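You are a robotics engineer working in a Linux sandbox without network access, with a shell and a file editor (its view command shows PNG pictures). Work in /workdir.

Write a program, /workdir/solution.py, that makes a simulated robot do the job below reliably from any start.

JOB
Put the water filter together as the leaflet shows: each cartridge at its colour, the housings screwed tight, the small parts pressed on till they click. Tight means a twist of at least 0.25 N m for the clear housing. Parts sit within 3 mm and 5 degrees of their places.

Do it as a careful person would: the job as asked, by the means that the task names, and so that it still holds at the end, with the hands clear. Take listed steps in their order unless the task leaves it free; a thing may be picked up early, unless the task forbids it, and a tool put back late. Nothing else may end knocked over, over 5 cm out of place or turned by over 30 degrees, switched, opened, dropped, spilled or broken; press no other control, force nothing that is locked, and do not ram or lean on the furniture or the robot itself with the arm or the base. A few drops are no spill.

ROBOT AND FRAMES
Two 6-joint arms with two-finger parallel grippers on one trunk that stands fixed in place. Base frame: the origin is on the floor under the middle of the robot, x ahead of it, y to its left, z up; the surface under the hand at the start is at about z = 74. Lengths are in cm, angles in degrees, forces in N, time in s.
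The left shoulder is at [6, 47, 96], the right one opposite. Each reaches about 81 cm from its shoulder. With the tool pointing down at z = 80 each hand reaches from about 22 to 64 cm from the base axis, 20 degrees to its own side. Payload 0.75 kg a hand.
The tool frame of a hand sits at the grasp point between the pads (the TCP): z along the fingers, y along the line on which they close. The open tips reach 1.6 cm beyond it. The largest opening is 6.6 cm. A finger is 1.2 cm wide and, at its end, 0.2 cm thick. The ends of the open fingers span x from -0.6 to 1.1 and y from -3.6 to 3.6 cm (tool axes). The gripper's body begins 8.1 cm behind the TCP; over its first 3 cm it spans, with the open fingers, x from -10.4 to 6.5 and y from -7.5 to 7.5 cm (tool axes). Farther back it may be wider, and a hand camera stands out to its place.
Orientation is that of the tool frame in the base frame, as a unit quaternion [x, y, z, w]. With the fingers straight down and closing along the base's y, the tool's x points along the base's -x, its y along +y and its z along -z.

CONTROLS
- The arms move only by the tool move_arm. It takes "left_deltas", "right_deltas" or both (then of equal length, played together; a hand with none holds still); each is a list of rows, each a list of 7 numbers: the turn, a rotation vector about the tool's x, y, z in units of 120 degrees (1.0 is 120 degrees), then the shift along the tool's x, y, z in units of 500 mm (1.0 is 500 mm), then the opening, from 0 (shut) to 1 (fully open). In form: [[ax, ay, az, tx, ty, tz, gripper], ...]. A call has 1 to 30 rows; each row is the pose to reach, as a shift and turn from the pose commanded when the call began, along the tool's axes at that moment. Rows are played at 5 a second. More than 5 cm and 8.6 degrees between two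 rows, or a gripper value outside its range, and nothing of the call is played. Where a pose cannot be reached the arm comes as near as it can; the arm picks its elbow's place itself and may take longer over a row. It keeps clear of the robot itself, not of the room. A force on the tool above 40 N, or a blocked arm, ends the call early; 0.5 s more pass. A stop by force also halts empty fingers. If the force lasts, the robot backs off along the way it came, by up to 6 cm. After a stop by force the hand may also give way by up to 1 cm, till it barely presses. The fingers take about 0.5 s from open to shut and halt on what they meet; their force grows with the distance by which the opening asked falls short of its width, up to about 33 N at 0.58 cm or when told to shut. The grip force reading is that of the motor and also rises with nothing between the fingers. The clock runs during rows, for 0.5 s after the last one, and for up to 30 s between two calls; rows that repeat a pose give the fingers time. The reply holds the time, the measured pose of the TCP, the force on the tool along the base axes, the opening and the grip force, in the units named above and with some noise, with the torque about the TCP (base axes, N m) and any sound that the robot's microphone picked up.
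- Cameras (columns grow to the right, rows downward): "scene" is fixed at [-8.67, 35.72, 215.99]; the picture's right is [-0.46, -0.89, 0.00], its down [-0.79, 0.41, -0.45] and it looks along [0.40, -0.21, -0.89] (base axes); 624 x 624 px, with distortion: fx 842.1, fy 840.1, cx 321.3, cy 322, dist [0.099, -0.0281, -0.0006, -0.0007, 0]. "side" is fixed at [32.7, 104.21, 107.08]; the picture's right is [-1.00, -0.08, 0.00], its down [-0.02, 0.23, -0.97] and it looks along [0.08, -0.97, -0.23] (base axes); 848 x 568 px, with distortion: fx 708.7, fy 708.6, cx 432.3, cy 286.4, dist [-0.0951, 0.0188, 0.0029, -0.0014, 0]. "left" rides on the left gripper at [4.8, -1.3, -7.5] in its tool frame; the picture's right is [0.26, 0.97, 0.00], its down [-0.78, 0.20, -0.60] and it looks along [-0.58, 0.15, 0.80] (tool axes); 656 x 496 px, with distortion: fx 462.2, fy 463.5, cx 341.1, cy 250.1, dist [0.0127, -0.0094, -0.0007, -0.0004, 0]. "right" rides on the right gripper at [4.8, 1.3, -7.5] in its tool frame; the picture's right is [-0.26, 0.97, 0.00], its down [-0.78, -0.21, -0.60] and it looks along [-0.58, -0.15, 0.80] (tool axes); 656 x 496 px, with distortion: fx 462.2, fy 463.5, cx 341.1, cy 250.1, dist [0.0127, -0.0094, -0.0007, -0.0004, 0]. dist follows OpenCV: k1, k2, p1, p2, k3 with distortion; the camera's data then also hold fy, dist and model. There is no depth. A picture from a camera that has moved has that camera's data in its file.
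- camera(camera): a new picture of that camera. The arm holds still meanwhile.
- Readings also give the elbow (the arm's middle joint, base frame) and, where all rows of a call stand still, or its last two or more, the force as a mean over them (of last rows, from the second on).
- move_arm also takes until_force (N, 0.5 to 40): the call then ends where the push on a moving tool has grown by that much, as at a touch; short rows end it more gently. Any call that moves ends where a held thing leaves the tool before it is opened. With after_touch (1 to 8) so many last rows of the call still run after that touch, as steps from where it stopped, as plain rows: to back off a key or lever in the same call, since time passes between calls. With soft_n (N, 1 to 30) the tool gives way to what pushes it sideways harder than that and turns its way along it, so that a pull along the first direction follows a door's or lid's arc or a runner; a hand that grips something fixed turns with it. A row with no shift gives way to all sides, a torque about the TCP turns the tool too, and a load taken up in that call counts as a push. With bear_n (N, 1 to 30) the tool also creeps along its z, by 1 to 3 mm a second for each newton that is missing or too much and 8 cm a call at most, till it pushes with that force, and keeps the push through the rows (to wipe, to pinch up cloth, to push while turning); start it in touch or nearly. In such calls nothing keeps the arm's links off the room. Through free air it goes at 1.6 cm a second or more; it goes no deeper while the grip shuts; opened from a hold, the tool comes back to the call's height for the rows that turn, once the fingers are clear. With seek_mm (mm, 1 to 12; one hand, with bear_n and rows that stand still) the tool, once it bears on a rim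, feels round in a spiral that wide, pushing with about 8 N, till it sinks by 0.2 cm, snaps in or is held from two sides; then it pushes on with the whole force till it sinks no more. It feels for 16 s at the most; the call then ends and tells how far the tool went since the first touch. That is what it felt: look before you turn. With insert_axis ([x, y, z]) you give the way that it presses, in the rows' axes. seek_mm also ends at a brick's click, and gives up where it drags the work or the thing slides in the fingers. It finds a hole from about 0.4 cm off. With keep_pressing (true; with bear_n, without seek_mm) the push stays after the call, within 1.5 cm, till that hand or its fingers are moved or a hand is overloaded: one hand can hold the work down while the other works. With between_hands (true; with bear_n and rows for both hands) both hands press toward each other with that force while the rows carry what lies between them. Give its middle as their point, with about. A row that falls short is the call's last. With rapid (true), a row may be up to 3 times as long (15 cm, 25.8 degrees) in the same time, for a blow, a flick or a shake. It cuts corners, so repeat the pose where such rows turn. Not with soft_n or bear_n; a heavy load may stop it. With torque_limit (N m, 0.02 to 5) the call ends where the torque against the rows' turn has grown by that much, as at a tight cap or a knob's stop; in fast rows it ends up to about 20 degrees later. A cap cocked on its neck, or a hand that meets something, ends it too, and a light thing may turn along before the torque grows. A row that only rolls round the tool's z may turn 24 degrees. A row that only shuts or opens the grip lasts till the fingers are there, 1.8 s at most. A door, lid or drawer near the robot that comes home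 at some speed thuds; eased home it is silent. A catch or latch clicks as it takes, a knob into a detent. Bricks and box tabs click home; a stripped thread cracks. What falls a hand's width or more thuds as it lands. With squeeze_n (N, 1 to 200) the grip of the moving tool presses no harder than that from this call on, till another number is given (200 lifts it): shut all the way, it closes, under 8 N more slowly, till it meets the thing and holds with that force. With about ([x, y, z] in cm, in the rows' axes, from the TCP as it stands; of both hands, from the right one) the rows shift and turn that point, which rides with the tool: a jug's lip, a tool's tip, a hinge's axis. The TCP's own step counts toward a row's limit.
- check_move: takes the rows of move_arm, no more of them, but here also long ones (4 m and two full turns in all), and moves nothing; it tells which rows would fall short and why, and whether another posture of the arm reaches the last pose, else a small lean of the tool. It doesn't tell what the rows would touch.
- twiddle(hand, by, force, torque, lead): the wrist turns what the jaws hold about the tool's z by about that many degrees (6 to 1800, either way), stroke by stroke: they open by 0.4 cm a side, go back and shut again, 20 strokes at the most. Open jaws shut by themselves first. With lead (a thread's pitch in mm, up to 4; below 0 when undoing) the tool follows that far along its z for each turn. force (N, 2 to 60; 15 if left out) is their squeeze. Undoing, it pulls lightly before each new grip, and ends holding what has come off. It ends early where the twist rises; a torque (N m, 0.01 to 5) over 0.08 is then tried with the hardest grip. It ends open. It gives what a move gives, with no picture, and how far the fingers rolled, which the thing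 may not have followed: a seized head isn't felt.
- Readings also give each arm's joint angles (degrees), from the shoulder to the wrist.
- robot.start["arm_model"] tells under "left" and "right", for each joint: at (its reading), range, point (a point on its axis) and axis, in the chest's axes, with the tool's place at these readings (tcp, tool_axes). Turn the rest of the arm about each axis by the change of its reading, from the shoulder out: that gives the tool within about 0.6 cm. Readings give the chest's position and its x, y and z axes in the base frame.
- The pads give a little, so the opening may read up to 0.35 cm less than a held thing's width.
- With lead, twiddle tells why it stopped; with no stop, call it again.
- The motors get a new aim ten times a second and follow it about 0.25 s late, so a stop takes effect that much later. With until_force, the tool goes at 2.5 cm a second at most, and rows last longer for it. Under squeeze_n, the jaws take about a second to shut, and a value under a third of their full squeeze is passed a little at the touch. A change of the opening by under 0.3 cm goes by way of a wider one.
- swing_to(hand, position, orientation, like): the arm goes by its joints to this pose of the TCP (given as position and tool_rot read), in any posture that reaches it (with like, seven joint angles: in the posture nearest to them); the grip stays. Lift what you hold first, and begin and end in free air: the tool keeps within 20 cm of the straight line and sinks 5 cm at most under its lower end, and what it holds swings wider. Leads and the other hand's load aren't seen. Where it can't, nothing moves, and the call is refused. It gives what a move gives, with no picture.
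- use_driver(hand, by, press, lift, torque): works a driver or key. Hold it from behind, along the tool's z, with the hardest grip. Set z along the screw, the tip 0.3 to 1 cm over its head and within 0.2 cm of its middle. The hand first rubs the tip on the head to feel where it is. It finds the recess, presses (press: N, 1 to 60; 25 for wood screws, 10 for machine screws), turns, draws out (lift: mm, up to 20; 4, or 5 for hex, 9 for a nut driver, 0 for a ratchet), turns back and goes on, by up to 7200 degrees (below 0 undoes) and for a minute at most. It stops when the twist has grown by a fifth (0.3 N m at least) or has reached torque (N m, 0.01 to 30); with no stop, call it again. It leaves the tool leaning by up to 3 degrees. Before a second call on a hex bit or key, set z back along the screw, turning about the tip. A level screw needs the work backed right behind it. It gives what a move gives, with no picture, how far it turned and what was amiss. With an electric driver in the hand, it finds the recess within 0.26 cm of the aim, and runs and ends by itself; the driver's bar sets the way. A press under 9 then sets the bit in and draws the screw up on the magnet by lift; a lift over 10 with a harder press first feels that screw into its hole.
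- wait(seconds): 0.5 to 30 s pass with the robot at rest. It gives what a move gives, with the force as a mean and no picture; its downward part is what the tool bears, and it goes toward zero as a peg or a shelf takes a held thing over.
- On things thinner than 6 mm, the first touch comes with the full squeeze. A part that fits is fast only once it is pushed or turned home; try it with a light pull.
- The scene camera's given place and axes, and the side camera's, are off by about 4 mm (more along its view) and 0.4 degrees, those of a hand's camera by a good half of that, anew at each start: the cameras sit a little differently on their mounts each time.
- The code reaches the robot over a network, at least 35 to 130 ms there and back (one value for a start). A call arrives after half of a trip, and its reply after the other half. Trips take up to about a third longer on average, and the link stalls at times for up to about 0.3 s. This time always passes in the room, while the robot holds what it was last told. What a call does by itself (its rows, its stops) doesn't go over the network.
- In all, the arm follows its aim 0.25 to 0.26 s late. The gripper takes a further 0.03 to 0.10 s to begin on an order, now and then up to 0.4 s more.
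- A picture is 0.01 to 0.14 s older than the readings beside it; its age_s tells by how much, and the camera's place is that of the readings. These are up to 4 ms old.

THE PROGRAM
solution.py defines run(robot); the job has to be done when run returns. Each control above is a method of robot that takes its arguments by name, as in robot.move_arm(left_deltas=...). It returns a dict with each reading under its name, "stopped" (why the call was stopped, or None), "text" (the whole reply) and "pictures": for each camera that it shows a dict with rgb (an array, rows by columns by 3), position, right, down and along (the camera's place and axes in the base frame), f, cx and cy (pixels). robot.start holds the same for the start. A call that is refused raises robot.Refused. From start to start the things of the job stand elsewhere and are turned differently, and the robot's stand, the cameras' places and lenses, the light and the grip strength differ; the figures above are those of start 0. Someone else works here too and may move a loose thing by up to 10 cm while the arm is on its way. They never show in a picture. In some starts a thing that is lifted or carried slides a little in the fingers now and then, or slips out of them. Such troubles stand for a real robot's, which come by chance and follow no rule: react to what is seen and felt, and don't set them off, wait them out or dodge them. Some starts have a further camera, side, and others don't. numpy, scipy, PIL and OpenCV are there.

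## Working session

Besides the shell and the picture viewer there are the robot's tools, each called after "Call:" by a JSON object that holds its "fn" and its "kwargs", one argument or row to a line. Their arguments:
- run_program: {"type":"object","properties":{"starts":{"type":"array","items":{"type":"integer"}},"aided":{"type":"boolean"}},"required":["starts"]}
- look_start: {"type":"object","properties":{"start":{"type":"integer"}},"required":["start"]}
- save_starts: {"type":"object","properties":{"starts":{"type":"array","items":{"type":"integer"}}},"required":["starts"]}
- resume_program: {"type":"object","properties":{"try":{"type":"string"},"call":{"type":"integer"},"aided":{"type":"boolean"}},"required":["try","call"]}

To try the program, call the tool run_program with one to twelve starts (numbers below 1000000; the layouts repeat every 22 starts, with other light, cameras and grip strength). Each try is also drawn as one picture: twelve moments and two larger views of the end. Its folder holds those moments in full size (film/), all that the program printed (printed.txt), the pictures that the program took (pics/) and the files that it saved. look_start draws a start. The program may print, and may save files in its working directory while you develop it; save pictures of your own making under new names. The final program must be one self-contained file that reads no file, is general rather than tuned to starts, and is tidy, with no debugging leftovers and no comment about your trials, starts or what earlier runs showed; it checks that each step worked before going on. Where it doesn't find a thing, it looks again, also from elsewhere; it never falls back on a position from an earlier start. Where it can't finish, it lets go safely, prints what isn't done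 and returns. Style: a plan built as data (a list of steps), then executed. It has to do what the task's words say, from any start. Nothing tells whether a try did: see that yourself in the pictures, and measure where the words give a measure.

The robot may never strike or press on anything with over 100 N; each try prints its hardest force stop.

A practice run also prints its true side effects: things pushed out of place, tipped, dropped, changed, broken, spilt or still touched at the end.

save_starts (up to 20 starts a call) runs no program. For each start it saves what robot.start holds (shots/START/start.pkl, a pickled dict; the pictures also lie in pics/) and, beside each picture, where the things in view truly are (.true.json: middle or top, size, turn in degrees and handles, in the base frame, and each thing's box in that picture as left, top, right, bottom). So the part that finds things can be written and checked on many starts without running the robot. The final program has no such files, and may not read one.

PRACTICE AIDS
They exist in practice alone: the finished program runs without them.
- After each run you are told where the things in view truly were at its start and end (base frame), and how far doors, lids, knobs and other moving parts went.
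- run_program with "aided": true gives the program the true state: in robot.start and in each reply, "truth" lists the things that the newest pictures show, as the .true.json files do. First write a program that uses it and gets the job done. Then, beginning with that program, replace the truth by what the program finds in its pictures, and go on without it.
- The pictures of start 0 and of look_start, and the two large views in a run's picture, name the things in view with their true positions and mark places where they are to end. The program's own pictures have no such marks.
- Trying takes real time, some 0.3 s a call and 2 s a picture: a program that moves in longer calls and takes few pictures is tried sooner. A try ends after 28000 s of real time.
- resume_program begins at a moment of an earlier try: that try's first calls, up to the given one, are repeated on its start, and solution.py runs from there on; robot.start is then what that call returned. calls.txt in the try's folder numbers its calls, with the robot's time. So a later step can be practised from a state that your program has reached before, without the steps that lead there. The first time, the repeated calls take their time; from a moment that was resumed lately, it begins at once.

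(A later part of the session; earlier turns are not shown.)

```bash
cd /workdir && cat src/f_parts.py && cat /tmp/t9.py
```

```text
# ---------------------------------------------------------------- the filter
# A part's origin is the middle of its underside; the base's is the middle of its top, with x along it.

BASE_SIZE = np.array([35.0, 14.0, 3.6])
SOCKETS = [(-12.0, 2.5), (-3.5, 2.5), (5.0, 2.5)]
PATCH = (-2.4, -4.0)  # a socket's colour patch, from its middle
POSTS = {"elbow": (-15.0, -4.6), "drain cap": (0.8, -4.8), "spout": (13.5, 3.0), "knob": (13.5, -4.0)}
BASE_SHAPE = np.array(
    [upright(0, 1.37, 2.35, 2.0, at) for at in SOCKETS]
    + [upright(0.2, 1.5, 0.48, 0, at, ends=False) for at in SOCKETS]
    + [upright(0, 1.1, radius, 0, at) for at, radius in zip(POSTS.values(), (0.46, 0.39, 0.57, 0.33))])
SWAN_NECK = [(x, 0, z) for x, z in ((0, 3.9), (0, 12.35), (0.3, 13.75), (1.4, 14.65), (3, 15.05), (4.65, 14.85),
                                    (5.75, 14.25), (6, 13.1), (6, 11.6))]
SHAPES = {name: np.array(tubes, float) for name, tubes in {
    "seal": [upright(0, 0.38, 2.93, 2.42)],
    "cartridge": [upright(0, 7.8, 1.95, 0.66)],
    "end cap": [upright(0, 0.85, 0.55), upright(0.85, 1.15, 1.7), upright(1.15, 2.28, 0.87)],
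    "housing": [upright(0, 1.5, 2.87, 2.4), upright(1.5, 9.25, 2.78, ends=False, opaque=False),
                upright(1.5, 9.3, 2.42, opaque=False), upright(9.5, 9.7, 2.32, opaque=False)],
    "drain cap": [*push_fit(1.98, 0.97, 0.42), upright(1.98, 2.16, 0.78)],
    "elbow": [*push_fit(2.79, 1.17, 0.49), upright(2.79, 3.08, 0.9), [1.1, 0, 2.19, 2.4, 0, 2.19, 0.43, 0, 1, 1]],
    "spout": [*push_fit(3.4, 1.8, 0.6), upright(3.4, 3.6, 1.3, ends=False), upright(3.6, 3.8, 0.85, ends=False)]
    + [[*a, *b, 0.39, 0, 0, 1] for a, b in itertools.pairwise(SWAN_NECK)],
    "knob": [*push_fit(2.15, 1.46, 0.36), upright(2.15, 2.47, 1.15)],
    "post": [upright(0, 1.1, 0.45)]}.items()}
NOTHING = np.zeros((0, 10))
RACK_HEIGHT, CLUTTER_HEIGHT = 1.6, 11.0

# Colours as ranges of View.hues.
COLOURS = {name: np.array(hues).T for name, hues in {
    "red": [(0.55, 1.4), (-0.45, 0.0), (-1.8, 0.3)],
    "orange": [(0.42, 0.8), (-0.8, -0.36), (-1.4, 0.3)],
    "yellow": [(0.1, 0.45), (-1.8, -0.7), (-1.2, 0.3)],
    "green": [(-0.9, -0.35), (-0.7, -0.2), (-1.7, 0.2)],
    "blue": [(-1.0, -0.28), (0.38, 1.1), (-1.7, 0.3)],
    "clear": [(-0.4, -0.04), (-0.08, 0.4), (-1.5, -0.3)],
    "black": [(-0.1, 0.17), (-0.26, 0.14), (-2.8, -0.9)],
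    "white": [(-0.04, 0.09), (-0.14, 0.06), (-0.7, 0.3)],
    "chrome": [(-0.1, 0.07), (-0.13, 0.12), (-2.5, 0.5)],
    "wood": [(0.15, 0.27), (-0.42, -0.24), (-0.55, 0.1)],
    "brown": [(0.15, 0.36), (-0.24, -0.1), (-2.0, -0.66)]}.items()}
WOOD = np.array([0.83, 0.685, 0.515])  # the table against the white of the base
PARTS = ([("seal", "red")] * 3 + [("cartridge", colour) for colour in ("orange", "black", "white")]
         + [("housing", "clear")] * 3 + [("end cap", "blue")] * 3
         + [("drain cap", "yellow"), ("elbow", "green"), ("knob", "black"), ("spout", "chrome")])
POINTED = ("elbow", "spout")  # the kinds that are not round
FLAT_TOPPED = ("end cap", "housing", "drain cap", "elbow", "knob")  # those that can stand upside down

# For each kind the heights over the base at which it ends, at which it is let go, and of the lip it must clear.
Seat = collections.namedtuple("Seat", "end leave lip")
SEATS = {"seal": Seat(0.0, 0.0, 1.37), "cartridge": Seat(0.0, 0.0, 1.5), "end cap": Seat(6.95, 6.95, 7.8),
         "housing": Seat(0.4, 1.4, 9.25), **dict.fromkeys(POSTS, Seat(0.0, 0.0, 1.1))}
THREAD_PITCH = 0.33
Step = collections.namedtuple("Step", "kind colour at yaw")


class Part:
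    def __init__(self, kind, colour):
        self.kind, self.colour, self.shape = kind, colour, SHAPES[kind]
        self.name = f"{colour} {kind}"
        self.pose = None  # in the room while it is loose and known
        self.seat = self.step = None  # its pose on the base and its step of the plan, once it is fitted
        self.strayed = False  # whether it has been lost and found again since it was last held
        self.missed_at = []  # where it seemed to be but was not
        self.snags = 0.0  # added costs of the arms and holds with which there was trouble

    def lose(self):
        self.pose = None
        return Trouble(f"the {self.name} is not where it was")


def resting(shape, R, at, floor):
    """The pose in which a shape with this turn rests on a floor, its middle over a spot."""
    tubes = placed(shape, (np.zeros(3), R))
    slope = norm(unit(tubes[:, 3:6] - tubes[:, :3])[:, :2])
    lowest = (np.minimum(tubes[:, 2], tubes[:, 5]) - tubes[:, 6] * slope).min()
    return np.r_[np.asarray(at)[:2] - middle(shape, (np.zeros(3), R))[:2], floor - lowest], R


def amiss(kind, pose, aim, shift, turn):
    """Whether a part is farther than this from where it should be; a round one may be spun any way."""
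    leaning = np.degrees(np.arccos(min(pose[1][:, 2] @ aim[1][:, 2], 1)))
    return leaning > turn or differ(pose, aim, shift, turn if kind in POINTED else 360)


def upside_down(shape, pose):
    return pose[0] + pose[1][:, 2] * shape[:, 5].max(), pose[1] @ rot_vec([180, 0, 0])


def middle(shape, pose):
    return pose[0] + pose[1][:, 2] * shape[:, 5].max() / 2
from ck import *
SP=np.arange(-180,180,1.5)
def scan(part,pose,views,others,blur):
    k=norm(part.shape[:,3:5])>1
    body=np.vstack([others,placed(part.shape[~k],pose)]); sh=np.zeros((1,3))
    return np.array([np.mean([edge_scores(v,placed(part.shape[k],(pose[0],pose[1]@rot_z(s))),body,sh,blur)[0] for v in views]) for s in SP])
kind,col=sys.argv[1:3]
for run in sorted(glob.glob('runs/03[02]_start*')):
    run=run[5:]; L=log(run); W=ws(run); P=None
    for l in L:
        if 'pick '+col in l: P=np.array(re.findall(r'-?\d+\.\d+',l)[:3],float); first=True
        if ('locate '+col in l and first) or 'seated '+col in l:
            n=int(l[:4]); ns=[k for k in W if k<=n][-2:]; views=[loadw(run,k) for k in ns]
            f=ck(run,n); part=[p for p in f.room.parts if p.kind==kind][0]; others=f.room.tubes([part]); first=False; yb=0
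            if 'seated' in l: Q=within(f.room.base,(np.r_[POSTS[kind],0],np.eye(3)))[0]; yb=bearing(f.room.base[1][:,0])
            else: Q=P=P+np.array(re.findall(r'-?\d+\.\d+',l)[:3],float)
            b=copy.copy(part); b.shape=part.shape[norm(part.shape[:,3:5])<1]
            pose=best_near(b,[(Q,rot_z(yb))],views,others,.6)[1]
            pose,share=fit_shape(b.shape,pose,views,others,[.3,.3,.14,.01,.01,.01],(10,6,4,3,2))
            t=time.time(); o=''
            for blur in (2,1.2):
                s=scan(part,pose,views,others,blur)
                k=s.argmax(); far=np.abs(wrap(SP-SP[k]))>(5 if kind=='spout' else 15); j=np.where(far,s,0).argmax(); o+=f' | {SP[k]:6.1f} {s[k]:.2f} next {wrap(SP[j]-SP[k]):4.0f} {s[j]/s[k]:.2f}'
            print(run,'seated' if 'seated' in l else 'locate',n,o,round(time.time()-t,1),flush=True)
```

```bash
cd /workdir && cat src/e_shape.py
```

```text
# ---------------------------------------------------------------- shapes in pictures
# A shape is a list of tubes, a row each: one end (3), the other end (3), outer radius, inner radius,
# whether its ends show as edges, and whether it hides what is behind it.

def upright(low, high, outer, inner=0.0, at=(0.0, 0.0), ends=True, opaque=True):
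    return [*at, low, *at, high, outer, inner, ends, opaque]


def push_fit(high, outer, hole):
    """The body of a part that goes on a post: it has a hole below and a seam all round."""
    return [upright(1.385, high, outer), upright(0, 1.335, outer, hole)]


def placed(tubes, pose):
    p, R = pose
    return np.c_[p + tubes[:, :3] @ R.T, p + tubes[:, 3:6] @ R.T, tubes[:, 6:]]


def within(frame, pose):
    """A pose given in a frame, in that frame's parent."""
    return frame[0] + frame[1] @ pose[0], frame[1] @ pose[1]


def relative(frame, pose):
    return frame[1].T @ (pose[0] - frame[0]), frame[1].T @ pose[1]


def differ(a, b, shift, turn):
    """Whether two poses lie farther apart than this."""
    return bool(norm(a[0] - b[0]) > shift or norm(turn_of(a[1] @ b[1].T)) > turn)


def tool_for(pose, held):
    """The pose of the tool that gives a held part this pose."""
    R = pose[1] @ held[1].T
    return pose[0] - R @ held[0], R


def unit(v):
    return v / (norm(v)[..., None] + 1e-12)


def circle(axis, count):
    """Unit vectors round an axis."""
    first = unit(np.cross(axis, [0.21, 0.97, 0.11]))
    a = np.linspace(0, 2 * np.pi, count, endpoint=False)[:, None]
    return np.cos(a) * first + np.sin(a) * np.cross(axis, first)


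def grid(*ranges):
    """All combinations of values about zero, for ranges given as (half their width, step)."""
    marks = [np.arange(-int(half / step + 1e-6), int(half / step + 1e-6) + 1) * step for half, step in ranges]
    return np.stack(np.meshgrid(*marks, indexing="ij"), -1).reshape(-1, len(ranges))


def hidden(points, eye, tubes, skin=0.02):
    """Which points lie behind or in a tube as seen from the eye."""
    tubes = tubes[tubes[:, 9] > 0]
    axis, length = unit(tubes[:, 3:6] - tubes[:, :3]), norm(tubes[:, 3:6] - tubes[:, :3])
    start, way = points[:, None] - tubes[:, :3], (eye - points)[:, None]
    s_along, w_along = (start * axis).sum(-1), (way * axis).sum(-1) + 1e-9
    start, way = start - s_along[..., None] * axis, way - w_along[..., None] * axis
    ends = np.array([skin - s_along, length - skin - s_along]) / w_along
    speed = (way ** 2).sum(-1) + 1e-9
    nearest = -(start * way).sum(-1) / speed
    gap = ((start + nearest[..., None] * way) ** 2).sum(-1)
    outer, inner = (np.sqrt(np.maximum(r ** 2 - gap, 0) / speed)
                    for r in (tubes[:, 6] - skin, (tubes[:, 7] + skin) * (tubes[:, 7] > 0)))
    enter = np.maximum(np.maximum(ends.min(0), nearest - outer), 0)
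    leave = np.minimum(np.minimum(ends.max(0), nearest + outer), 1)
    return ((leave > enter) & ((enter < nearest - inner) | (leave > nearest + inner))).any(1)


def visible(view, points, tubes):
    seen = ((points - view.p) @ view.R[:, 2] > 2) & (view.sample(view.clear, view.project(points)) > 0.99)
    for some in np.array_split(np.flatnonzero(seen), 1 + seen.sum() // 1500):
        seen[some] = ~hidden(points[some], view.p, tubes)
    return seen


def outline(view, tubes, others, spacing=7):
    """Points on the edges of tubes that the view can see, and the edges' directions there."""
    points, tangents = [np.zeros((0, 3))], [np.zeros((0, 3))]
    for tube in tubes:
        a, b, outer, inner = tube[:3], tube[3:6], tube[6], tube[7]
        axis, to_eye = unit(b - a), view.p - (a + b) / 2
        per_cm = view.focal[0] / norm(to_eye) / spacing
        for radius in (outer, inner)[:int(tube[8]) * (1 + (inner > 0))]:
            round_ = circle(axis, int(np.clip(6.3 * radius * per_cm, 10, 48)))
            if not tube[9]:  # of a clear tube only the contour of the top shows
                round_ = round_[(round_ @ (view.p - b) > radius) != (axis @ (view.p - b) > 0)]
            for end in (a, b) if tube[9] else (b,):
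                points.append(end + radius * round_)
                tangents.append(np.cross(axis, round_))
        flat = to_eye - axis * (to_eye @ axis)
        if norm(flat) > outer * 1.05:
            lean = outer / norm(flat)
            count = int(np.clip(norm(b - a) * per_cm, 1, 16))
            spine = a + (b - a) * (np.arange(count)[:, None] + 0.5) / count
            for side in (-1, 1):
                points.append(spine + outer * (lean * unit(flat) + side * np.sqrt(1 - lean ** 2)
                                               * np.cross(axis, unit(flat))))
                tangents.append(np.tile(axis, (count, 1)))
    points, tangents = np.vstack(points), np.vstack(tangents)
    seen = visible(view, points, np.vstack([tubes, others]))
    return points[seen], tangents[seen]


def skin(tubes, inset=0.0):
    """Points spread over the outside of tubes, or that far inside them."""
    points = []
    for tube in tubes:
        a, b, outer, inner = tube[:3], tube[3:6], tube[6], tube[7]
        round_ = circle(unit(b - a), int(np.clip(6 * outer, 5, 14)))
        count = int(np.ceil(norm(b - a) / 1.5))
        radius = max(outer - inset, (outer + inner) / 2)
        points += [a + (b - a) * (k + 0.5) / count + radius * round_ for k in range(count)]
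        points += [end + (outer + inner) / 2 * round_[::2] for end in (a, b)]
    return np.vstack(points)


def edge_scores(view, tubes, others, shifts, blur):
    """How well the edges of the tubes lie on edges of the picture, for each of many shifts."""
    points, tangents = outline(view, tubes, others, 2.5 * blur)
    if len(points) < 5:
        return np.zeros(len(shifts))
    across = view.normals(points, tangents)[1]
    doubled = np.c_[across[:, 0] ** 2 - across[:, 1] ** 2, 2 * across[:, 0] * across[:, 1]]
    every = len(points) // 120 + 1
    pixels = view.project(points[::every] + shifts[:, None])
    low = np.clip(pixels.min((0, 1)).astype(int) - 12, 0, view.size - 2)
    high = np.clip(pixels.max((0, 1)).astype(int) + 12, low + 2, view.size)
    grain = cv2.GaussianBlur(view.grain[low[1]:high[1], low[0]:high[0]], (0, 0), blur)
    return (view.sample(grain, pixels - low) * doubled[::every]).sum((1, 2)) / (pixels.shape[1] + 4)


def colour_scores(view, tubes, others, shifts, colour):
    """How much of the tubes has their colour in the picture, for each of many shifts; 0.5 where none shows."""
    points = skin(tubes, 0.2)
    points = points[visible(view, points, others)]
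    points = points[::len(points) // 30 + 1]
    if len(points) < 3:
        return np.full(len(shifts), 0.5)
    return view.likeness(colour, view.project(points + shifts[:, None])).mean(1)


def fit_shape(tubes, pose, views, others, spread, reaches=(5, 3, 2), frames=None):
    """Adjusts a shape's pose to the edges in the views; also tells which share of its edge points fits.
    With frames, the pose is in a frame that stood elsewhere in each view, such as a tool's.
    A shape that is mostly clear goes by its tint alone."""
    x, spread, tinted = np.zeros(6), np.array(spread, float), tubes[:, 9].mean() < 0.3
    frames = frames or [ORIGIN] * len(views)
    for reach in reaches:
        marks = []
        for view, frame in zip(views, frames):
            p, R = within(frame, moved_by(pose, x))
            points, tangents = outline(view, placed(tubes, (p, R)), others)
            if len(points):
                pixels, across = view.normals(points, tangents)
                found, weights = view.edges(pixels, across, reach, view.tints if tinted else view.tones)
                marks.append((view, frame, (points - p) @ R, pixels + across * found[:, None], across, weights))
        if not marks:
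            return pose, 0.0

        def misses(x):
            return np.concatenate([((view.project(p + points @ R.T) - pixels) * across).sum(1)
                                   for view, frame, points, pixels, across, _ in marks
                                   for p, R in [within(frame, moved_by(pose, x))]])

        weights = np.concatenate([mark[-1] for mark in marks])
        x, _ = refine(misses, weights * 0.3, x, np.zeros(6), spread, reach * 0.6)
    return moved_by(pose, x), float((weights * (np.abs(misses(x)) < 1.2)).sum() / (len(weights) + 12))
```

```bash
cd /workdir && cat src/k_work.py
```

```text
# ---------------------------------------------------------------- moving and looking

# The views from which an arm first sees the table: how far out, how far aside, how high and how much rolled.
TOUR = ((34, 0, 98, 0), (38, -25, 110, 15), (50, -20, 96, -20), (54, -10, 101, 5), (56, 8, 96, 25),
        (50, 22, 108, -25), (40, 25, 96, 0), (48, 4, 116, 30), (48, 0, 95, -35))


def parked(hand):
    azimuth = -84 if hand == "left" else 84
    return shoulder(hand) + 27 * heading(azimuth) + 5 * UP, tool_rot(azimuth)


def poses_facing(hand, centre):
    """Poses high above the table from which the hand's camera sees a spot from many sides."""
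    side = 1 if hand == "left" else -1
    for out, aside, z, roll in TOUR:
        p = shoulder(hand) + out * heading(bearing(centre - shoulder(hand)) + side * aside)
        p[2] = z
        d = centre - p
        tilt = np.clip(54 + np.degrees(np.arctan2(d[2], norm(d[:2]) + 7)), 0, 50)
        yield p, tool_rot(bearing(d) - 9 * side, tilt) @ rot_vec(side * roll * np.array([-0.58, 0.15 * side, 0.8]))


def poses_all_round(hand):
    """Poses from which the hand's camera sees the table all round its shoulder."""
    bearings = np.arange(-75, 51, 25) * (1 if hand == "left" else -1)
    return [(shoulder(hand) + out * heading(way) + 5 * UP, tool_rot(way, tilt))
            for out, tilt, ways in ((19, -8, bearings), (36, 0, bearings[::-1])) for way in ways]


class Lookout:
    """Moves the arms clear of things, one at a time, and keeps the picture of the room up to date."""

    def __init__(self, robot):
        self.robot, self.room = robot, None
        self.arms = [Arm(robot, hand) for hand in HANDS]
        self.cameras = {arm: HandCamera(arm) for arm in self.arms}
        self.arm = self.arms[0]  # the one that may be out over the table
        self.measured_by = None  # the arm whose camera last measured the base
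        self.part = self.held = None  # the part in the hand, and its pose in the tool frame
        self.scene_shift, self.scene_white = np.zeros(3), None
        self.doubted = []

    def reach(self, pose):
        q = self.arm.solve(*pose)
        if q is None:
            raise Trouble("a pose is out of reach")
        return q

    def follow(self, path):
        if not self.arm.follow(path, rest=1):
            raise Trouble("the arm was stopped")

    def travel(self, q):
        if np.abs(q - self.arm.q).max() > 1:
            load, self.arm.bias = placed(self.part.shape, self.held) if self.part else NOTHING, np.zeros(6)
            self.follow(route(self.arm, q, self.room.points(), self.room.floor, load))

    def glide(self, pose, step=1.5):
        path = self.arm.line(self.arm.pose, pose, step)
        if path is None:
            raise Trouble("a pose is out of reach")
        self.follow(path)

    def park(self):
        self.travel(self.reach(parked(self.arm.hand)))
        if self.arm.stopped:
            self.arm.swing(*parked(self.arm.hand))

    def use(self, arm):
        if arm is not self.arm or arm.stopped:
            self.park()
            self.arm = arm

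    def look(self):
        return self.cameras[self.arm].look()

    def scene(self):
        view = View(self.robot.camera(camera="scene")["pictures"]["scene"])
        view.p, view.white = view.p + self.scene_shift, self.scene_white or white_of([view])
        return view

    def covers(self):
        """Tubes over the arms and what they hold."""
        load = placed(placed(self.part.shape, self.held), self.arm.pose) if self.part else NOTHING
        return np.vstack([load] + [arm_tubes(arm) for arm in self.arms])

    def tour(self, arm, poses):
        """Pictures from poses high above the table; the arm ends parked."""
        views = []
        for q in itertools.starmap(arm.solve, poses):
            if q is not None:
                arm.follow(arm.arc(arm.q, q), rest=1)
                views.append(self.cameras[arm].snap())
        arm.follow(arm.arc(arm.q, arm.solve(*parked(arm.hand))))
        arm.swing(*parked(arm.hand))
        return views

    def survey(self):
        """Calibrates the arms and finds all things; gives the cartridges' colours in the order of the sockets."""
        for arm in self.arms:
            arm.swing(*parked(arm.hand))
        scene = self.scene()
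        self.scene_white = tuple(scene.white)
        guess = fit_base(BASE_SHAPE, find_base(scene), [scene], NOTHING, 1.8, 0.01)[0]
        tours = [self.tour(arm, poses_facing(arm.hand, guess[0] + [6, 0, -2])) for arm in self.arms]
        spots, miss = calibrate(list(self.cameras.values()), tours)
        for camera, tour in zip(self.cameras.values(), tours):
            camera.white = white_of(tour)
            for view in tour:
                view.white = camera.white
        views, scene = tours[0][::2] + tours[1][::2], self.scene()
        guess = fit_base(BASE_SHAPE, find_base(scene), [scene], NOTHING, 1.8, 0.01)[0]
        base, share = fit_base(BASE_SHAPE, [guess], views, NOTHING, 1.8, 0.5)
        note('survey', miss, share, base[0], bearing(base[1][:, 0]), [arm.offset for arm in self.arms])
        if miss > 1 or share < 0.4:
            raise Trouble("the base is not found")
        self.scene_shift = self.scene_shift + base[0] - guess[0]
        scene.p = scene.p + base[0] - guess[0]
        self.room = Room(base, find_leaflet(spots, base))
        self.find_parts(scene, views, [False])
        self.room.map_clutter(scene, self.covers(), views)
        return read_patches(base, views)

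    def missing(self):
        return [part for part in self.room.parts if part.pose is None and not part.seat and part is not self.part]

    def find_parts(self, view, witnesses, ways):
        """Seeks the parts whose places are not known: standing, or also toppled."""
        for part in self.missing():
            score, pose = max((self.room.search(part, view, witnesses, self.covers(), toppled) for toppled in ways),
                              key=lambda found: found[0])
            note('found', part.name, score, pose and (pose[0], pose[1][:, 2], bearing(pose[1][:, 0])))
            if score > 0.16 + 0.12 * len(part.missed_at):
                self.room.put(part, pose, strayed=any(ways))

    def look_again(self):
        """Parks, and seeks the base if it has been moved and the parts whose places are not known."""
        self.park()
        scene, room = self.scene(), self.room
        if room.base_has_moved(scene, self.covers()):
            others = np.vstack([self.covers(), room.loose_tubes()])
            guess = min(find_base(scene), key=lambda pose: norm(turn_of(pose[1] @ room.base[1].T)))
            guesses = [(np.r_[guess[0][:2], room.base[0][2]], guess[1]), room.base]
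            room.base = fit_base(room.filter_shape(), guesses, [scene], others, 1.8, 0.01)[0]
            self.measured_by = None
        for part in room.gone(scene, self.covers()):
            part.pose = None
        self.find_parts(scene, [], [False, True])

    def look_round(self, part):
        """Seeks a part with the hands' cameras: round the base, and then all round each shoulder."""
        best = (0.0, None)
        for arm, poses in ([(arm, poses_facing(arm.hand, self.room.base[0] * [0.8, 1, 1])) for arm in self.arms]
                           + [(arm, poses_all_round(arm.hand)) for arm in self.arms]):
            if best[0] < 0.42:
                self.use(arm)
                self.park()
                views = self.tour(arm, poses)
                for view in views:
                    self.cameras[arm].place(view)
                covers = np.vstack([arm_tubes(other) for other in self.arms if other is not arm])
                for view, toppled in itertools.product(views, (False, True)):
                    witnesses = [other for other in views if other is not view]
                    best = max(best, self.room.search(part, view, witnesses, covers, toppled), key=lambda f: f[0])
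                note('sought', part.name, best[0], best[1] and (best[1][0], best[1][1][:, 2]))
        if best[0] < 0.16:
            part.missed_at = []
            raise Trouble(f"the {part.name} is not found")
        self.room.put(part, best[1], strayed=True)

    def watch(self):
        """Checks from above that nothing has been moved."""
        scene = self.scene()
        moved = self.room.gone(scene, self.covers()) + ["base"] * self.room.base_has_moved(scene, self.covers())
        moved = [thing for thing in moved if thing not in self.doubted]
        self.doubted += moved
        for part in self.room.loose():
            if part in moved:
                part.pose = None
        if moved:
            raise Trouble("something has been moved")

    def observe(self, tubes, others, count):
        """Pictures of the tubes from one or two sides."""
        views, mount = [], self.cameras[self.arm].mount
        self.arm.grip = 1.0
        for q in viewpoints(self.arm, mount, skin(tubes), self.room, others, count):
            self.travel(q)
            if self.arm.opening < FULL_OPENING - 0.2:
                self.arm.set_grip(FULL_OPENING)
            views.append(self.look())
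        return views

    def inspect(self, kind, seat, *unsure):
        """Looks at a seat from two sides and measures the base anew, by all but the unsure parts on it."""
        room = self.room
        tubes = placed(SHAPES[kind], within(room.base, seat))
        views = self.observe(tubes, room.tubes(unsure), 2)
        others = np.vstack([room.loose_tubes()] + [tubes] * len(unsure))
        base, share = room.base, 0.0
        for wide in (0.5, 2.0, 4.0):
            if share < (0.5 if wide < 4 else 0.4):
                base, share = max((base, share), fit_base(room.filter_shape(unsure), [room.base], views, others,
                                                          wide, 0.1), key=lambda fit: fit[1])
        note('base', base[0] - room.base[0], bearing(base[1][:, 0]) - bearing(room.base[1][:, 0]), share)
        if share < 0.34:
            raise Trouble("the base is not where it was")
        room.base, self.measured_by = base, self.arm
        return views

    def locate(self, part, views, wide, least=0.3):
        """Measures a loose part anew and tells if it is there; the last of the views must show it too."""
        others, (p, R) = self.room.tubes([part]), part.pose
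        astray = self.room.astray(part)
        yaws = np.arange(-3, 4) * 5 * wide if R[2, 2] < 0.85 or part.kind in POINTED else [0]
        guesses = [(p, rot_z(yaw) @ R) for yaw in yaws]
        if astray and R[2, 2] > 0.999 and wide > 1:
            guesses += [(p + rise * UP, rot_vec(lean * heading(way)) @ R)
                        for rise, lean in ((0.7, 16), (1.2, 0)) for way in range(0, 360, 45 if lean else 360)]
        spread = [0.3, 0.3, 0.04 + 0.1 * (len(views) > 1) + 0.2 * astray, *[0.01 + 3 * astray] * 2, len(yaws) - 0.99]
        found = sorted((best_near(part, [guess], views, others, wide) for guess in guesses), key=lambda item: -item[0])
        starts = [pose for _, pose in found[:3]]
        if part.strayed and part.kind in FLAT_TOPPED and abs(R[2, 2]) > 0.85 and wide > 1:
            starts.append(best_near(part, [upside_down(part.shape, starts[0])], views, others, 0.7)[1])
        pose, share = max((fit_part(part, pose, views, others, spread, (10, 6, 4, 3, 2)) for pose in starts),
                          key=lambda fit: fit[1])
        if share < (0.62 if astray else 0.45) and len(views) > 1 and wide > 1:
            slanted = any_slant(part, middle(part.shape, pose), views, others)
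            note('any slant', share, slanted[1])
            pose, share = slanted if slanted[1] > share + 0.05 else (pose, share)
        score = best_near(part, [pose], views[-1:], others, 0.15)[0]
        note('locate', part.name, pose[0] - p, turn_of(pose[1] @ R.T), share, score, shown(part, pose, views[-1], others))
        shot(views[-1], [placed(part.shape, pose)], 'locate')
        if share < least or score < 0.15 and shown(part, pose, views[-1], others) > 0.2:
            return False
        part.pose = pose
        return True

    def examine(self, part):
        """Pictures by which a loose part is measured anew: from two sides, unless one leaves no doubt."""
        tubes, others = placed(part.shape, part.pose), self.room.tubes([part])
        plain = not (part.strayed or part.kind in POINTED or self.room.astray(part))
        for count, least in [(1, 0.4)] * plain + [(2, 0.3)]:
            views = self.observe(tubes, others, count)
            if self.locate(part, views, 1.5, least):
                return views
        part.missed_at.append(middle(part.shape, part.pose))
        raise part.lose()
```

```bash
cd /workdir && cat src/l_fit.py src/m_job.py
```

```text
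# ---------------------------------------------------------------- handling parts

# The offsets at which a part is offered to its seat, one after the other.
PECKS = [np.zeros(3)] + [radius * heading(137.5 * k) for k, radius in enumerate(np.linspace(0.08, 0.3, 13))]
# A seal goes over its socket far side first: how far ahead, how high and how much it leans.
SEAL_PATH = ((0.3, 2.2, 7), (0.3, 1.5, 7), (0.1, 1.25, 7), (-0.08, 1.0, 7), (0, 0.6, 4), (0, 0.15, 0))
TIGHT = 0.33  # N m


class Fitter(Lookout):
    """Takes parts, carries them and fits them."""

    def __init__(self, robot):
        super().__init__(robot)
        self.journey = None

    def look_in_hand(self, clear=True):
        """Measures how the part lies in the fingers and tells if it has slid.
        In clear air a doubtful picture is backed by one from higher up."""
        views, part, before, hold = [self.look()], self.part, self.held, self.journey.hold
        if self.arm.opening < hold.width - 0.7:
            raise Trouble(f"the {part.name} has left the hand")
        self.held, share = held_pose(part, before, hold.pad, views)
        if clear and (share < 0.35 or differ(before, self.held, 0.6, 9)):
            self.follow(self.arm.arc(self.arm.q, raised(self.arm, self.arm.q, self.arm.pose[0][2] + 2)))
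            views.append(self.look())
            self.held, share = held_pose(part, before, hold.pad, views)
        note('in hand', self.held[0] - before[0], turn_of(self.held[1] @ before[1].T), share, len(views))
        shot(views[-1], [placed(placed(part.shape, self.held), views[-1].tool)], 'held')
        return differ(before, self.held, 0.5, 4)

    def pick(self, journey):
        """Looks at the part and takes it, unless it lies otherwise than the journey supposed."""
        part, arm = journey.part, journey.arm
        note('pick', part.name, part.pose[0], arm.hand, journey.hold.height, journey.hold.tilt, SPINS[journey.spin], journey.cost, journey.straight)
        self.journey = journey
        if journey.cost == np.inf:
            self.use(min(self.arms, key=lambda near: norm(shoulder(near.hand) - part.pose[0])))
            self.examine(part)
            raise Trouble(f"no hand can bring the {part.name} there")
        self.use(arm)
        if journey.straight and self.measured_by is not arm:
            self.inspect(part.kind, self.room.seat(journey.step))
        views = self.examine(part)
        self.watch()
        seat = journey.step and within(self.room.base, self.room.seat(journey.step))
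        if seat and part.kind in ("seal", "cartridge", "end cap") and not amiss(part.kind, part.pose, seat, 0.2, 3):
            part.pose, part.step, part.seat = None, journey.step, self.room.seat(journey.step)
            return
        if journey.spoilt() or not self.close_on(journey, views):
            return
        if seat and part.kind in POSTS and not differ(within(arm.pose, self.held), seat, 0.35, 4):
            if self.press_home(seat, 0.0):
                return self.leave_seated(journey.step)
        if beyond_base(self.room.base, journey.start[0]) < 0:
            self.measured_by = None
        self.glide((arm.pose[0] + journey.rise * UP, arm.pose[1]), 1.0)
        self.look_in_hand()

    def close_on(self, journey, views):
        """Brings the fingers round the part, which the views show, and closes them, unless the journey is spoilt."""
        part, hold, arm = journey.part, journey.hold, journey.arm
        arm.set_grip(hold.opening(TO_PICK))
        self.travel(self.reach(journey.grasp(4)))
        if not self.locate(part, views + [self.look()], 0.5):
            raise part.lose()
        if journey.spoilt():
            return False
        self.glide(journey.grasp(3))
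        self.glide(journey.grasp(), 0.7)
        note('come to grasp', *arm.error(*journey.grasp()))
        if differ(arm.pose, journey.grasp(), 1.1, 4):
            raise Trouble(f"the fingers do not get round the {part.name}")
        arm.settle(*journey.grasp(), 0.15, 0.12, 2)
        if heights(*journey.grasp(), FULL_OPENING)[0] < self.room.floor + 0.05:
            arm.press(self.reach(journey.grasp()), 1.5)
        presence = self.room.presence(part, self.look(), NOTHING, 0.15)
        note('at grasp', *arm.error(*journey.grasp()), arm.force, presence)
        if presence < 0.12:
            raise part.lose()
        arm.heard = ""
        arm.set_grip(0, squeeze_n=200)
        note('closed', arm.opening, hold.width, *arm.error(*journey.grasp()))
        if not -0.55 < arm.opening - hold.width < 0.3:
            raise Trouble(f"the fingers did not close well on the {part.name}")
        p, R = relative(arm.pose, part.pose)
        self.part, part.pose, part.missed_at = part, None, []
        self.held = p - [0, (p + hold.height * R[:, 2])[1], 0], R
        return True

    def over(self, pose, height, offset=0.0):
        """The tool's pose that holds the part this far above a pose."""
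        return self.journey.hold.letting_go(tool_for((pose[0] + height * UP + offset, pose[1]), self.held), pose)

    def height_over(self, pose):
        return within(self.arm.pose, self.held)[0][2] - pose[0][2]

    def back_off(self, opening, force=0.0):
        """Opens the fingers, still pressing down with this force, and draws them back."""
        self.arm.relax(force)
        self.arm.set_grip(opening)
        self.part, (p, R) = None, self.arm.pose
        self.glide((p - 4 * R[:, 2], R), 1.0)

    def leave_seated(self, step):
        self.part.step, self.part.seat = step, self.room.seat(step)
        self.back_off(self.journey.hold.opening(TO_LEAVE), 2.5 * (step.kind in POSTS))

    def set_down(self, pose):
        self.glide(self.over(pose, 0.7), 1.0)
        self.arm.settle(*self.over(pose, 0.7), 0.3, 0.2, 2)
        self.glide(self.over(pose, 0), 0.25)
        self.arm.press(self.reach(self.over(pose, 0)), 1.5)
        note('set down', within(self.arm.pose, self.held)[0] - pose[0], self.arm.force)
        self.room.put(self.part, (np.r_[within(self.arm.pose, self.held)[0][:2], pose[0][2]], pose[1]))
        self.back_off(self.journey.hold.opening(TO_LEAVE))

    def offer_seal(self, pose, offset):
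        """Hooks the seal over its socket with the far side first, or with another side if that strains the arm."""
        def hooking(side):
            R = self.over(pose, 0)[1]
            ahead = rot_z(side) @ unit((R[:, 2] - R[:, 0]) * [1, 1, 0])
            path = [self.over((pose[0] + forth * ahead, rot_vec(lean * np.cross(UP, ahead)) @ pose[1]), height, offset)
                    for forth, height, lean in SEAL_PATH]
            q = np.array([inverse(self.arm.hand, *tool) for tool in path]) - self.arm.offset
            return strain(q).max() + 4 * (side != 0) + 2 * abs(np.sin(np.radians(side))), side, path

        _, side, path = min(map(hooking, range(0, 360, 30)))
        self.glide(path[0], 0.5)
        self.arm.settle(*path[0], 0.05, 0.15)
        for tool in path[1:]:
            self.glide(tool, 0.2)
        self.look_in_hand(clear=False)
        p, R = within(self.arm.pose, self.held)
        note('seal at', p - pose[0], R[:, 2], self.arm.force, side)
        return p[2] - pose[0][2] + SHAPES["seal"][0, 7] * norm(R[:2, 2]) < 1.25

    def offer(self, pose, offset):
        """Lowers the part on to its seat, this far off its middle; tells if it went home."""
        kind, arm = self.part.kind, self.arm
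        lip, arm.heard = SEATS[kind].lip - SEATS[kind].leave, ""
        self.glide(self.over(pose, lip + 0.6, offset), 0.5)
        arm.settle(*self.over(pose, lip + 0.6, offset), 0.05, 0.15)
        self.glide(self.over(pose, lip - 0.75, offset), 0.25)
        note('offer', offset, within(arm.pose, self.held)[0] - pose[0], lip, arm.force)
        if self.height_over(pose) > lip - 0.3:
            return False
        if lip > 2:
            self.glide(self.over(pose, 0.8, offset), 0.8)
            arm.settle(*self.over(pose, 0.8, offset), 0.07, 0.2, 2)
        self.glide(self.over(pose, 0, offset), 0.25)
        return self.press_home(pose, offset)

    def press_home(self, pose, offset):
        """Presses the part down on its seat, a small part till it clicks; tells if it is home."""
        kind, arm = self.part.kind, self.arm
        for force in (4, 8, 12, 16) if kind in POSTS else (2,) if kind == "housing" else (6,):
            arm.press(self.reach(self.over(pose, 0, offset)), force)
            note('press', force, within(arm.pose, self.held)[0] - pose[0], arm.force, arm.heard)
            if arm.clicked():
                return True
        self.look_in_hand(clear=False)
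        note('home?', within(arm.pose, self.held)[0] - pose[0], within(arm.pose, self.held)[1][:, 2])
        return kind not in POSTS and not differ(within(arm.pose, self.held), pose, 0.45, 8)

    def insert(self, step, pose):
        """Offers the part to its seat till it goes home or slides in the fingers."""
        part, seal = self.part, step.kind == "seal"
        for offset in PECKS[:4] if seal else PECKS:
            if (self.offer_seal if seal else self.offer)(pose, offset):
                return self.leave_seated(step)
            self.arm.relax()
            self.glide(self.over(pose, rise_from(step.kind)), 0.7)
            if self.look_in_hand():
                return
        self.measured_by = None
        raise Trouble(f"the {part.name} does not go on")

    def measure_seated(self, part):
        """The pose on the base in which the hand's camera shows a part that has been put on its seat."""
        room, (p, R), seat = self.room, part.seat, SEATS[part.kind]
        views = self.inspect(part.kind, part.seat, part)
        others = room.tubes([part])
        heights_ = np.arange(seat.end, min(seat.lip, seat.leave + 1.5) + 0.2, 0.3)
        guesses = [(np.r_[p[:2], z], R) for z in (heights_[:1] if part.kind in POSTS else heights_)]
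        if part.kind == "seal":
            guesses += [(np.r_[p[:2], 0.7], rot_vec(14 * heading(way))) for way in range(0, 360, 45)]
        spread = [0.15, 0.15, 0.2, *[3 if part.kind == "seal" else 0.01 if part.kind in POSTS else 0.6] * 2,
                  5 if part.kind in POINTED else 0.01]
        fits = [fit_part(part, within(room.base, guess), views, others, spread, (7, 4, 3, 2)) for guess in guesses]
        pose, share = max(fits, key=lambda fit: fit[1])
        if share < 0.4:
            pose, share = max((pose, share), any_slant(part, middle(part.shape, pose), views, others),
                              key=lambda fit: fit[1])
            note('any slant', share)
        score = best_near(part, [pose], views, others, 0.15)[0]
        note('seated', part.name, relative(room.base, pose)[0] - [*part.step.at, seat.end], turn_of(relative(room.base, pose)[1] @ R.T), share, score)
        [shot(view, [placed(part.shape, pose)], 'seated') for view in views]
        if share < 0.3 or score < 0.15:
            part.seat = None
            raise Trouble(f"the {part.name} is not on its seat")
        return relative(room.base, pose)

    def check(self, part):
        """Makes sure that the part is where it is to end; if not, it counts as loose again."""
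        p, R = self.room.seat(part.step)
        aim = p + (SEATS[part.kind].end - SEATS[part.kind].leave) * UP, R
        found = self.measure_seated(part)
        if amiss(part.kind, found, aim, 0.28, 4.0) or part.kind in POSTS and not self.journey.arm.clicked():
            part.seat, part.pose = None, within(self.room.base, found)
            raise Trouble(f"the {part.name} sits amiss")
        part.seat = found if part.kind == "cartridge" else aim

    def turn(self, part, force):
        """Turns a housing by strokes, for about a turn; tells if it came tight."""
        centre = within(self.room.base, part.seat)[0]
        arm, hold, first, last = turning_range(self.arms, self.room, (centre, np.eye(3)), self.room.points())
        self.use(arm)
        if self.measured_by is not arm:
            self.inspect(part.kind, part.seat, part)
        centre = within(self.room.base, (np.r_[part.step.at, part.seat[0][2]], np.eye(3)))[0] + hold.height * UP

        def tool(azimuth, back=0.0):
            R = tool_rot(azimuth, hold.tilt)
            return centre - R @ (hold.pad + [0, 0, back]), R

        def azimuth():
            return first + wrap(bearing(arm.pose[1][:, 1]) - 90 - first)

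        def sweep(end, push=0, **options):
            marks = np.linspace(azimuth(), end, 2 + int(abs(end - azimuth()) / 6))[1:]
            return arm.follow([self.reach(tool(mark)) for mark in marks], 1, -push * UP, **options)

        def centred():
            p, R = arm.pose
            return centre + 0.6 * R[:, 1] * [1, 1, 0] * (R[:, 1] @ (p + R @ hold.pad - centre))

        self.travel(self.reach(tool(first, 4)))
        self.glide(tool(first), 0.7)
        turned = stops = 0
        while True:
            arm.set_grip(0, squeeze_n=200)
            if abs(arm.opening - hold.width) > 0.55:
                raise Trouble("the fingers did not close well on the housing")
            centre = centred()
            free = sweep(last, force, torque_limit=TIGHT)
            stroke = first - azimuth()
            note('stroke', free, round(stroke), arm.pose[0] + arm.pose[1] @ hold.pad - centre, centre, arm.force, arm.torque, arm.opening)
            stops = 0 if free else stops + 1 if stroke < 18 else 1
            turned += max(stroke, 15)
            centre = centred() - THREAD_PITCH * stroke / 360 * UP
            if stops == 2 or turned > 380 and not stops:
                break
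            arm.relax()
            arm.set_grip(FULL_OPENING)
            sweep(first)
        self.back_off(FULL_OPENING)
        return stops == 2

    def tighten(self, part):
        """Screws a housing down till the twist stops the wrist, or till the fingers slip on it."""
        seat, tight, before = SEATS[part.kind], False, np.inf
        for _ in range(8):
            found = self.measure_seated(part)
            height = found[0][2]
            askew = norm(found[0][:2] - part.step.at) > 0.5 or found[1][2, 2] < 0.995
            if askew or height > max(seat.leave, before) - 0.12:
                part.seat, part.pose = None, within(self.room.base, found)
                raise Trouble("the housing has not caught its thread")
            part.seat = np.r_[part.step.at, height], np.eye(3)
            if height < seat.end + 0.15 and (tight or before < seat.end + 0.15):
                return
            tight, before = self.turn(part, 5 if height > seat.leave - 0.15 else 2), height
        raise Trouble("the housing does not come tight")

    def carry(self, step=None):
        """Takes the held part to its next stop and leaves it there, unless it slides on the way."""
        pose, final = self.journey.next_stop(self.held, step is not None and self.measured_by is self.arm)
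        rise = rise_from(self.part.kind) if final else LIFT
        higher = self.over(pose, rise + 1)
        self.travel(self.reach(higher if self.arm.solve(*higher) is not None else self.over(pose, rise)))
        self.watch()
        if self.look_in_hand():
            return
        if final:
            self.insert(step, pose)
        else:
            self.set_down(pose)

    def fit(self, step):
        """Carries out a step of the plan, from wherever it has got to."""
        for _ in range(16):
            fitted = [part for part in self.room.parts if part.seat and part.step == step]
            if fitted:
                return (self.tighten if step.kind == "housing" else self.check)(fitted[0])
            if self.part:
                self.carry(step)
                continue
            parts = [part for part in self.room.loose() if (part.kind, part.colour) == (step.kind, step.colour)]
            if not parts:
                self.look_round(next(part for part in self.missing() if (part.kind, part.colour) == step[:2]))
                continue
            on_base = [part for part in parts if beyond_base(self.room.base, part.pose[0]) < 0]
            self.pick(choose_journey(self.arms, self.room, on_base or parts, step))
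        raise Trouble("the part does not get to its seat")

    def draw_base_near(self, step):
        """Slides the base over the table if the first step finds a seat out of easy reach, or a later one its post."""
        room = self.room
        bare = not any(part.seat for part in room.parts)
        for pulls in range(20):
            if self.part:
                self.carry()
                continue
            if bare:
                needs = ALL_SEATS
                if too_far(needs, flat(room.base[0]), flat(room.base[1][:, 0])) < (0.8 if pulls else 1.8):
                    return
            elif step.kind not in POSTS or seat_cost(self.arms, room, step) < 10:
                return
            else:
                needs = [wrist_need(self.arms, room, step)]
            pull = Pull(self.arms, room, needs)
            note('too far', too_far(needs, flat(room.base[0]), flat(room.base[1][:, 0])), pull.missed, pull.arm.hand, pull.post, pull.hold.tilt, pull.length * pull.way)
            if not pull.length:
                return
            blocking = [part for part in room.loose() if self.blocks(part, pull)]
            if blocking:
                self.pick(Journey(self.arms, room, blocking[0]))
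            else:
                self.draw_base(pull)

    def draw_base(self, pull):
        arm, room, post = pull.arm, self.room, (np.r_[pull.post, 0], np.eye(3))
        self.use(arm)
        if self.measured_by is not arm:
            self.inspect("post", post)
        arm.set_grip(pull.hold.opening(TO_PICK))
        self.travel(self.reach(pull.tool(room.base, 4)))
        self.watch()
        p, R = pull.tool(room.base)
        self.glide((p + 0.4 * UP, R), 0.7)
        arm.settle(p + 0.4 * UP, R, 0.1, 0.2, 2)
        arm.press(self.reach((p, R)), 2)
        arm.set_grip(0, squeeze_n=200)
        done = 0
        for lead in np.arange(0.3, pull.length + 4, 0.6):
            q = arm.solve(p + lead * pull.way, R)
            if q is None or arm.opening < 0.4 or done > pull.length - 0.3:
                break
            arm.follow([q], 1, min(5 + 5 * lead, 12) * pull.way - 3 * UP)
            done = (arm.pose[0] - p) @ pull.way
            note('pull', lead, *arm.error(p + done * pull.way, R), done, arm.force, arm.opening)
        room.base, self.measured_by = pull.bases[int(np.clip(round(done), 0, pull.length))], None
        self.back_off(pull.hold.opening(TO_PICK))
        self.inspect("post", post)

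    def blocks(self, part, pull):
        """Whether a loose part is in the way of a pull on the base."""
        points = shell(placed(part.shape, part.pose))
        gaps = [beyond_base(base, points).min() for base in pull.bases]
        postures = [pull.arm.solve(*pull.tool(base, back)) for base in pull.bases for back in (0, 4)]
        return min(gaps[1:]) < min(1.5, gaps[0]) or any(
            clearance(pull.arm, q, points, 0, 3.5, NOTHING) < 1 for q in postures if q is not None)

    def get_clear(self):
        """Draws the hand back from what it touches."""
        arm, (p, R) = self.arm, self.arm.pose
        arm.bias = np.zeros(6)
        if self.part and arm.opening < self.journey.hold.width - 0.7:
            step = self.journey.step
            if step and not differ(within(arm.pose, self.held), within(self.room.base, self.room.seat(step)), 7, 180):
                self.part.step, self.part.seat = step, self.room.seat(step)
            self.part = None
        arm.relax()
        if not self.part:
            arm.set_grip(max(arm.grip * FULL_OPENING, arm.opening + TO_LEAVE))
        away = rise_from(self.part.kind) * UP if self.part else -4 * R[:, 2]
        arm.follow(arm.line((p, R), (p + away, R), 1.0) or [arm.q])

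    def recover(self):
        if self.journey:
            self.journey.part.snags = self.journey.part.snags + self.journey.snag
        self.get_clear()
        self.look_again()

    def leave_off(self):
        """Puts down what the hand holds and parks."""
        self.get_clear()
        for _ in range(4):
            if not self.part:
                return self.park()
            self.carry()
        raise Trouble("the part does not get to the table")


# ---------------------------------------------------------------- the job

def make_plan(room, colours):
    """The leaflet's steps in its order; within a step the sockets that are hardest to reach come first."""
    sockets = sorted(SOCKETS, key=lambda at: -reach_to(room.base[0] + room.base[1] @ [*at, 0]))
    return ([Step("seal", "red", at, 0) for at in sockets]
            + [Step("cartridge", colours[SOCKETS.index(at)], at, 0) for at in sockets]
            + [Step("end cap", "blue", at, 0) for at in sockets]
            + [Step("housing", "clear", at, 0) for at in sockets]
            + [Step("elbow", "green", POSTS["elbow"], 180), Step("drain cap", "yellow", POSTS["drain cap"], 0),
               Step("knob", "black", POSTS["knob"], 0), Step("spout", "chrome", POSTS["spout"], 0)])


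def shut_in(arms, room, plan):
    """The steps whose posts no hand could reach once the parts before them are on, wherever the base were slid."""
    room, found = copy.deepcopy(room), []
    for step in plan:
        if step.kind in POSTS and seat_cost(arms, room, step) == np.inf:
            found += [step] * bool(Pull(arms, room, [wrist_need(arms, room, step)]).missed > 5)
        part = next(part for part in room.parts if (part.kind, part.colour) == step[:2] and not part.seat)
        part.pose, part.step, part.seat = None, step, (np.r_[step.at, SEATS[step.kind].end], rot_z(step.yaw))
    return found


def persist(fitter, action, tries=12):
    """Runs an action, and again after each trouble."""
    fitter.doubted = []
    for attempt in range(tries):
        try:
            if attempt and fitter.room:
                fitter.recover()
            return action()
        except (Trouble, fitter.robot.Refused) as trouble:
            print(f"Trying again: {trouble}.")
            note('TROUBLE', trouble)
    raise Trouble("it failed too often")


def run(robot):
    fitter, plan = Fitter(robot), []
    try:
        colours = persist(fitter, fitter.survey, 3)
        plan = make_plan(fitter.room, colours)
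        persist(fitter, functools.partial(fitter.draw_base_near, plan[0]))
        early = shut_in(fitter.arms, fitter.room, plan)
        for step in early:
            print(f"The {step.kind} goes on early: the housings will shut its post in.")
        plan = early + [step for step in plan if step not in early]
        while plan:
            if plan[0].kind in POSTS:
                persist(fitter, functools.partial(fitter.draw_base_near, plan[0]))
            persist(fitter, functools.partial(fitter.fit, plan[0]))
            plan.pop(0)
        persist(fitter, fitter.park)
    except Trouble as trouble:
        print(f"Giving up: {trouble}. Not done:", ", ".join(f"{step.colour} {step.kind}" for step in plan) or "all")
        if fitter.room:
            with contextlib.suppress(Trouble):
                persist(fitter, fitter.leave_off, 4)
```

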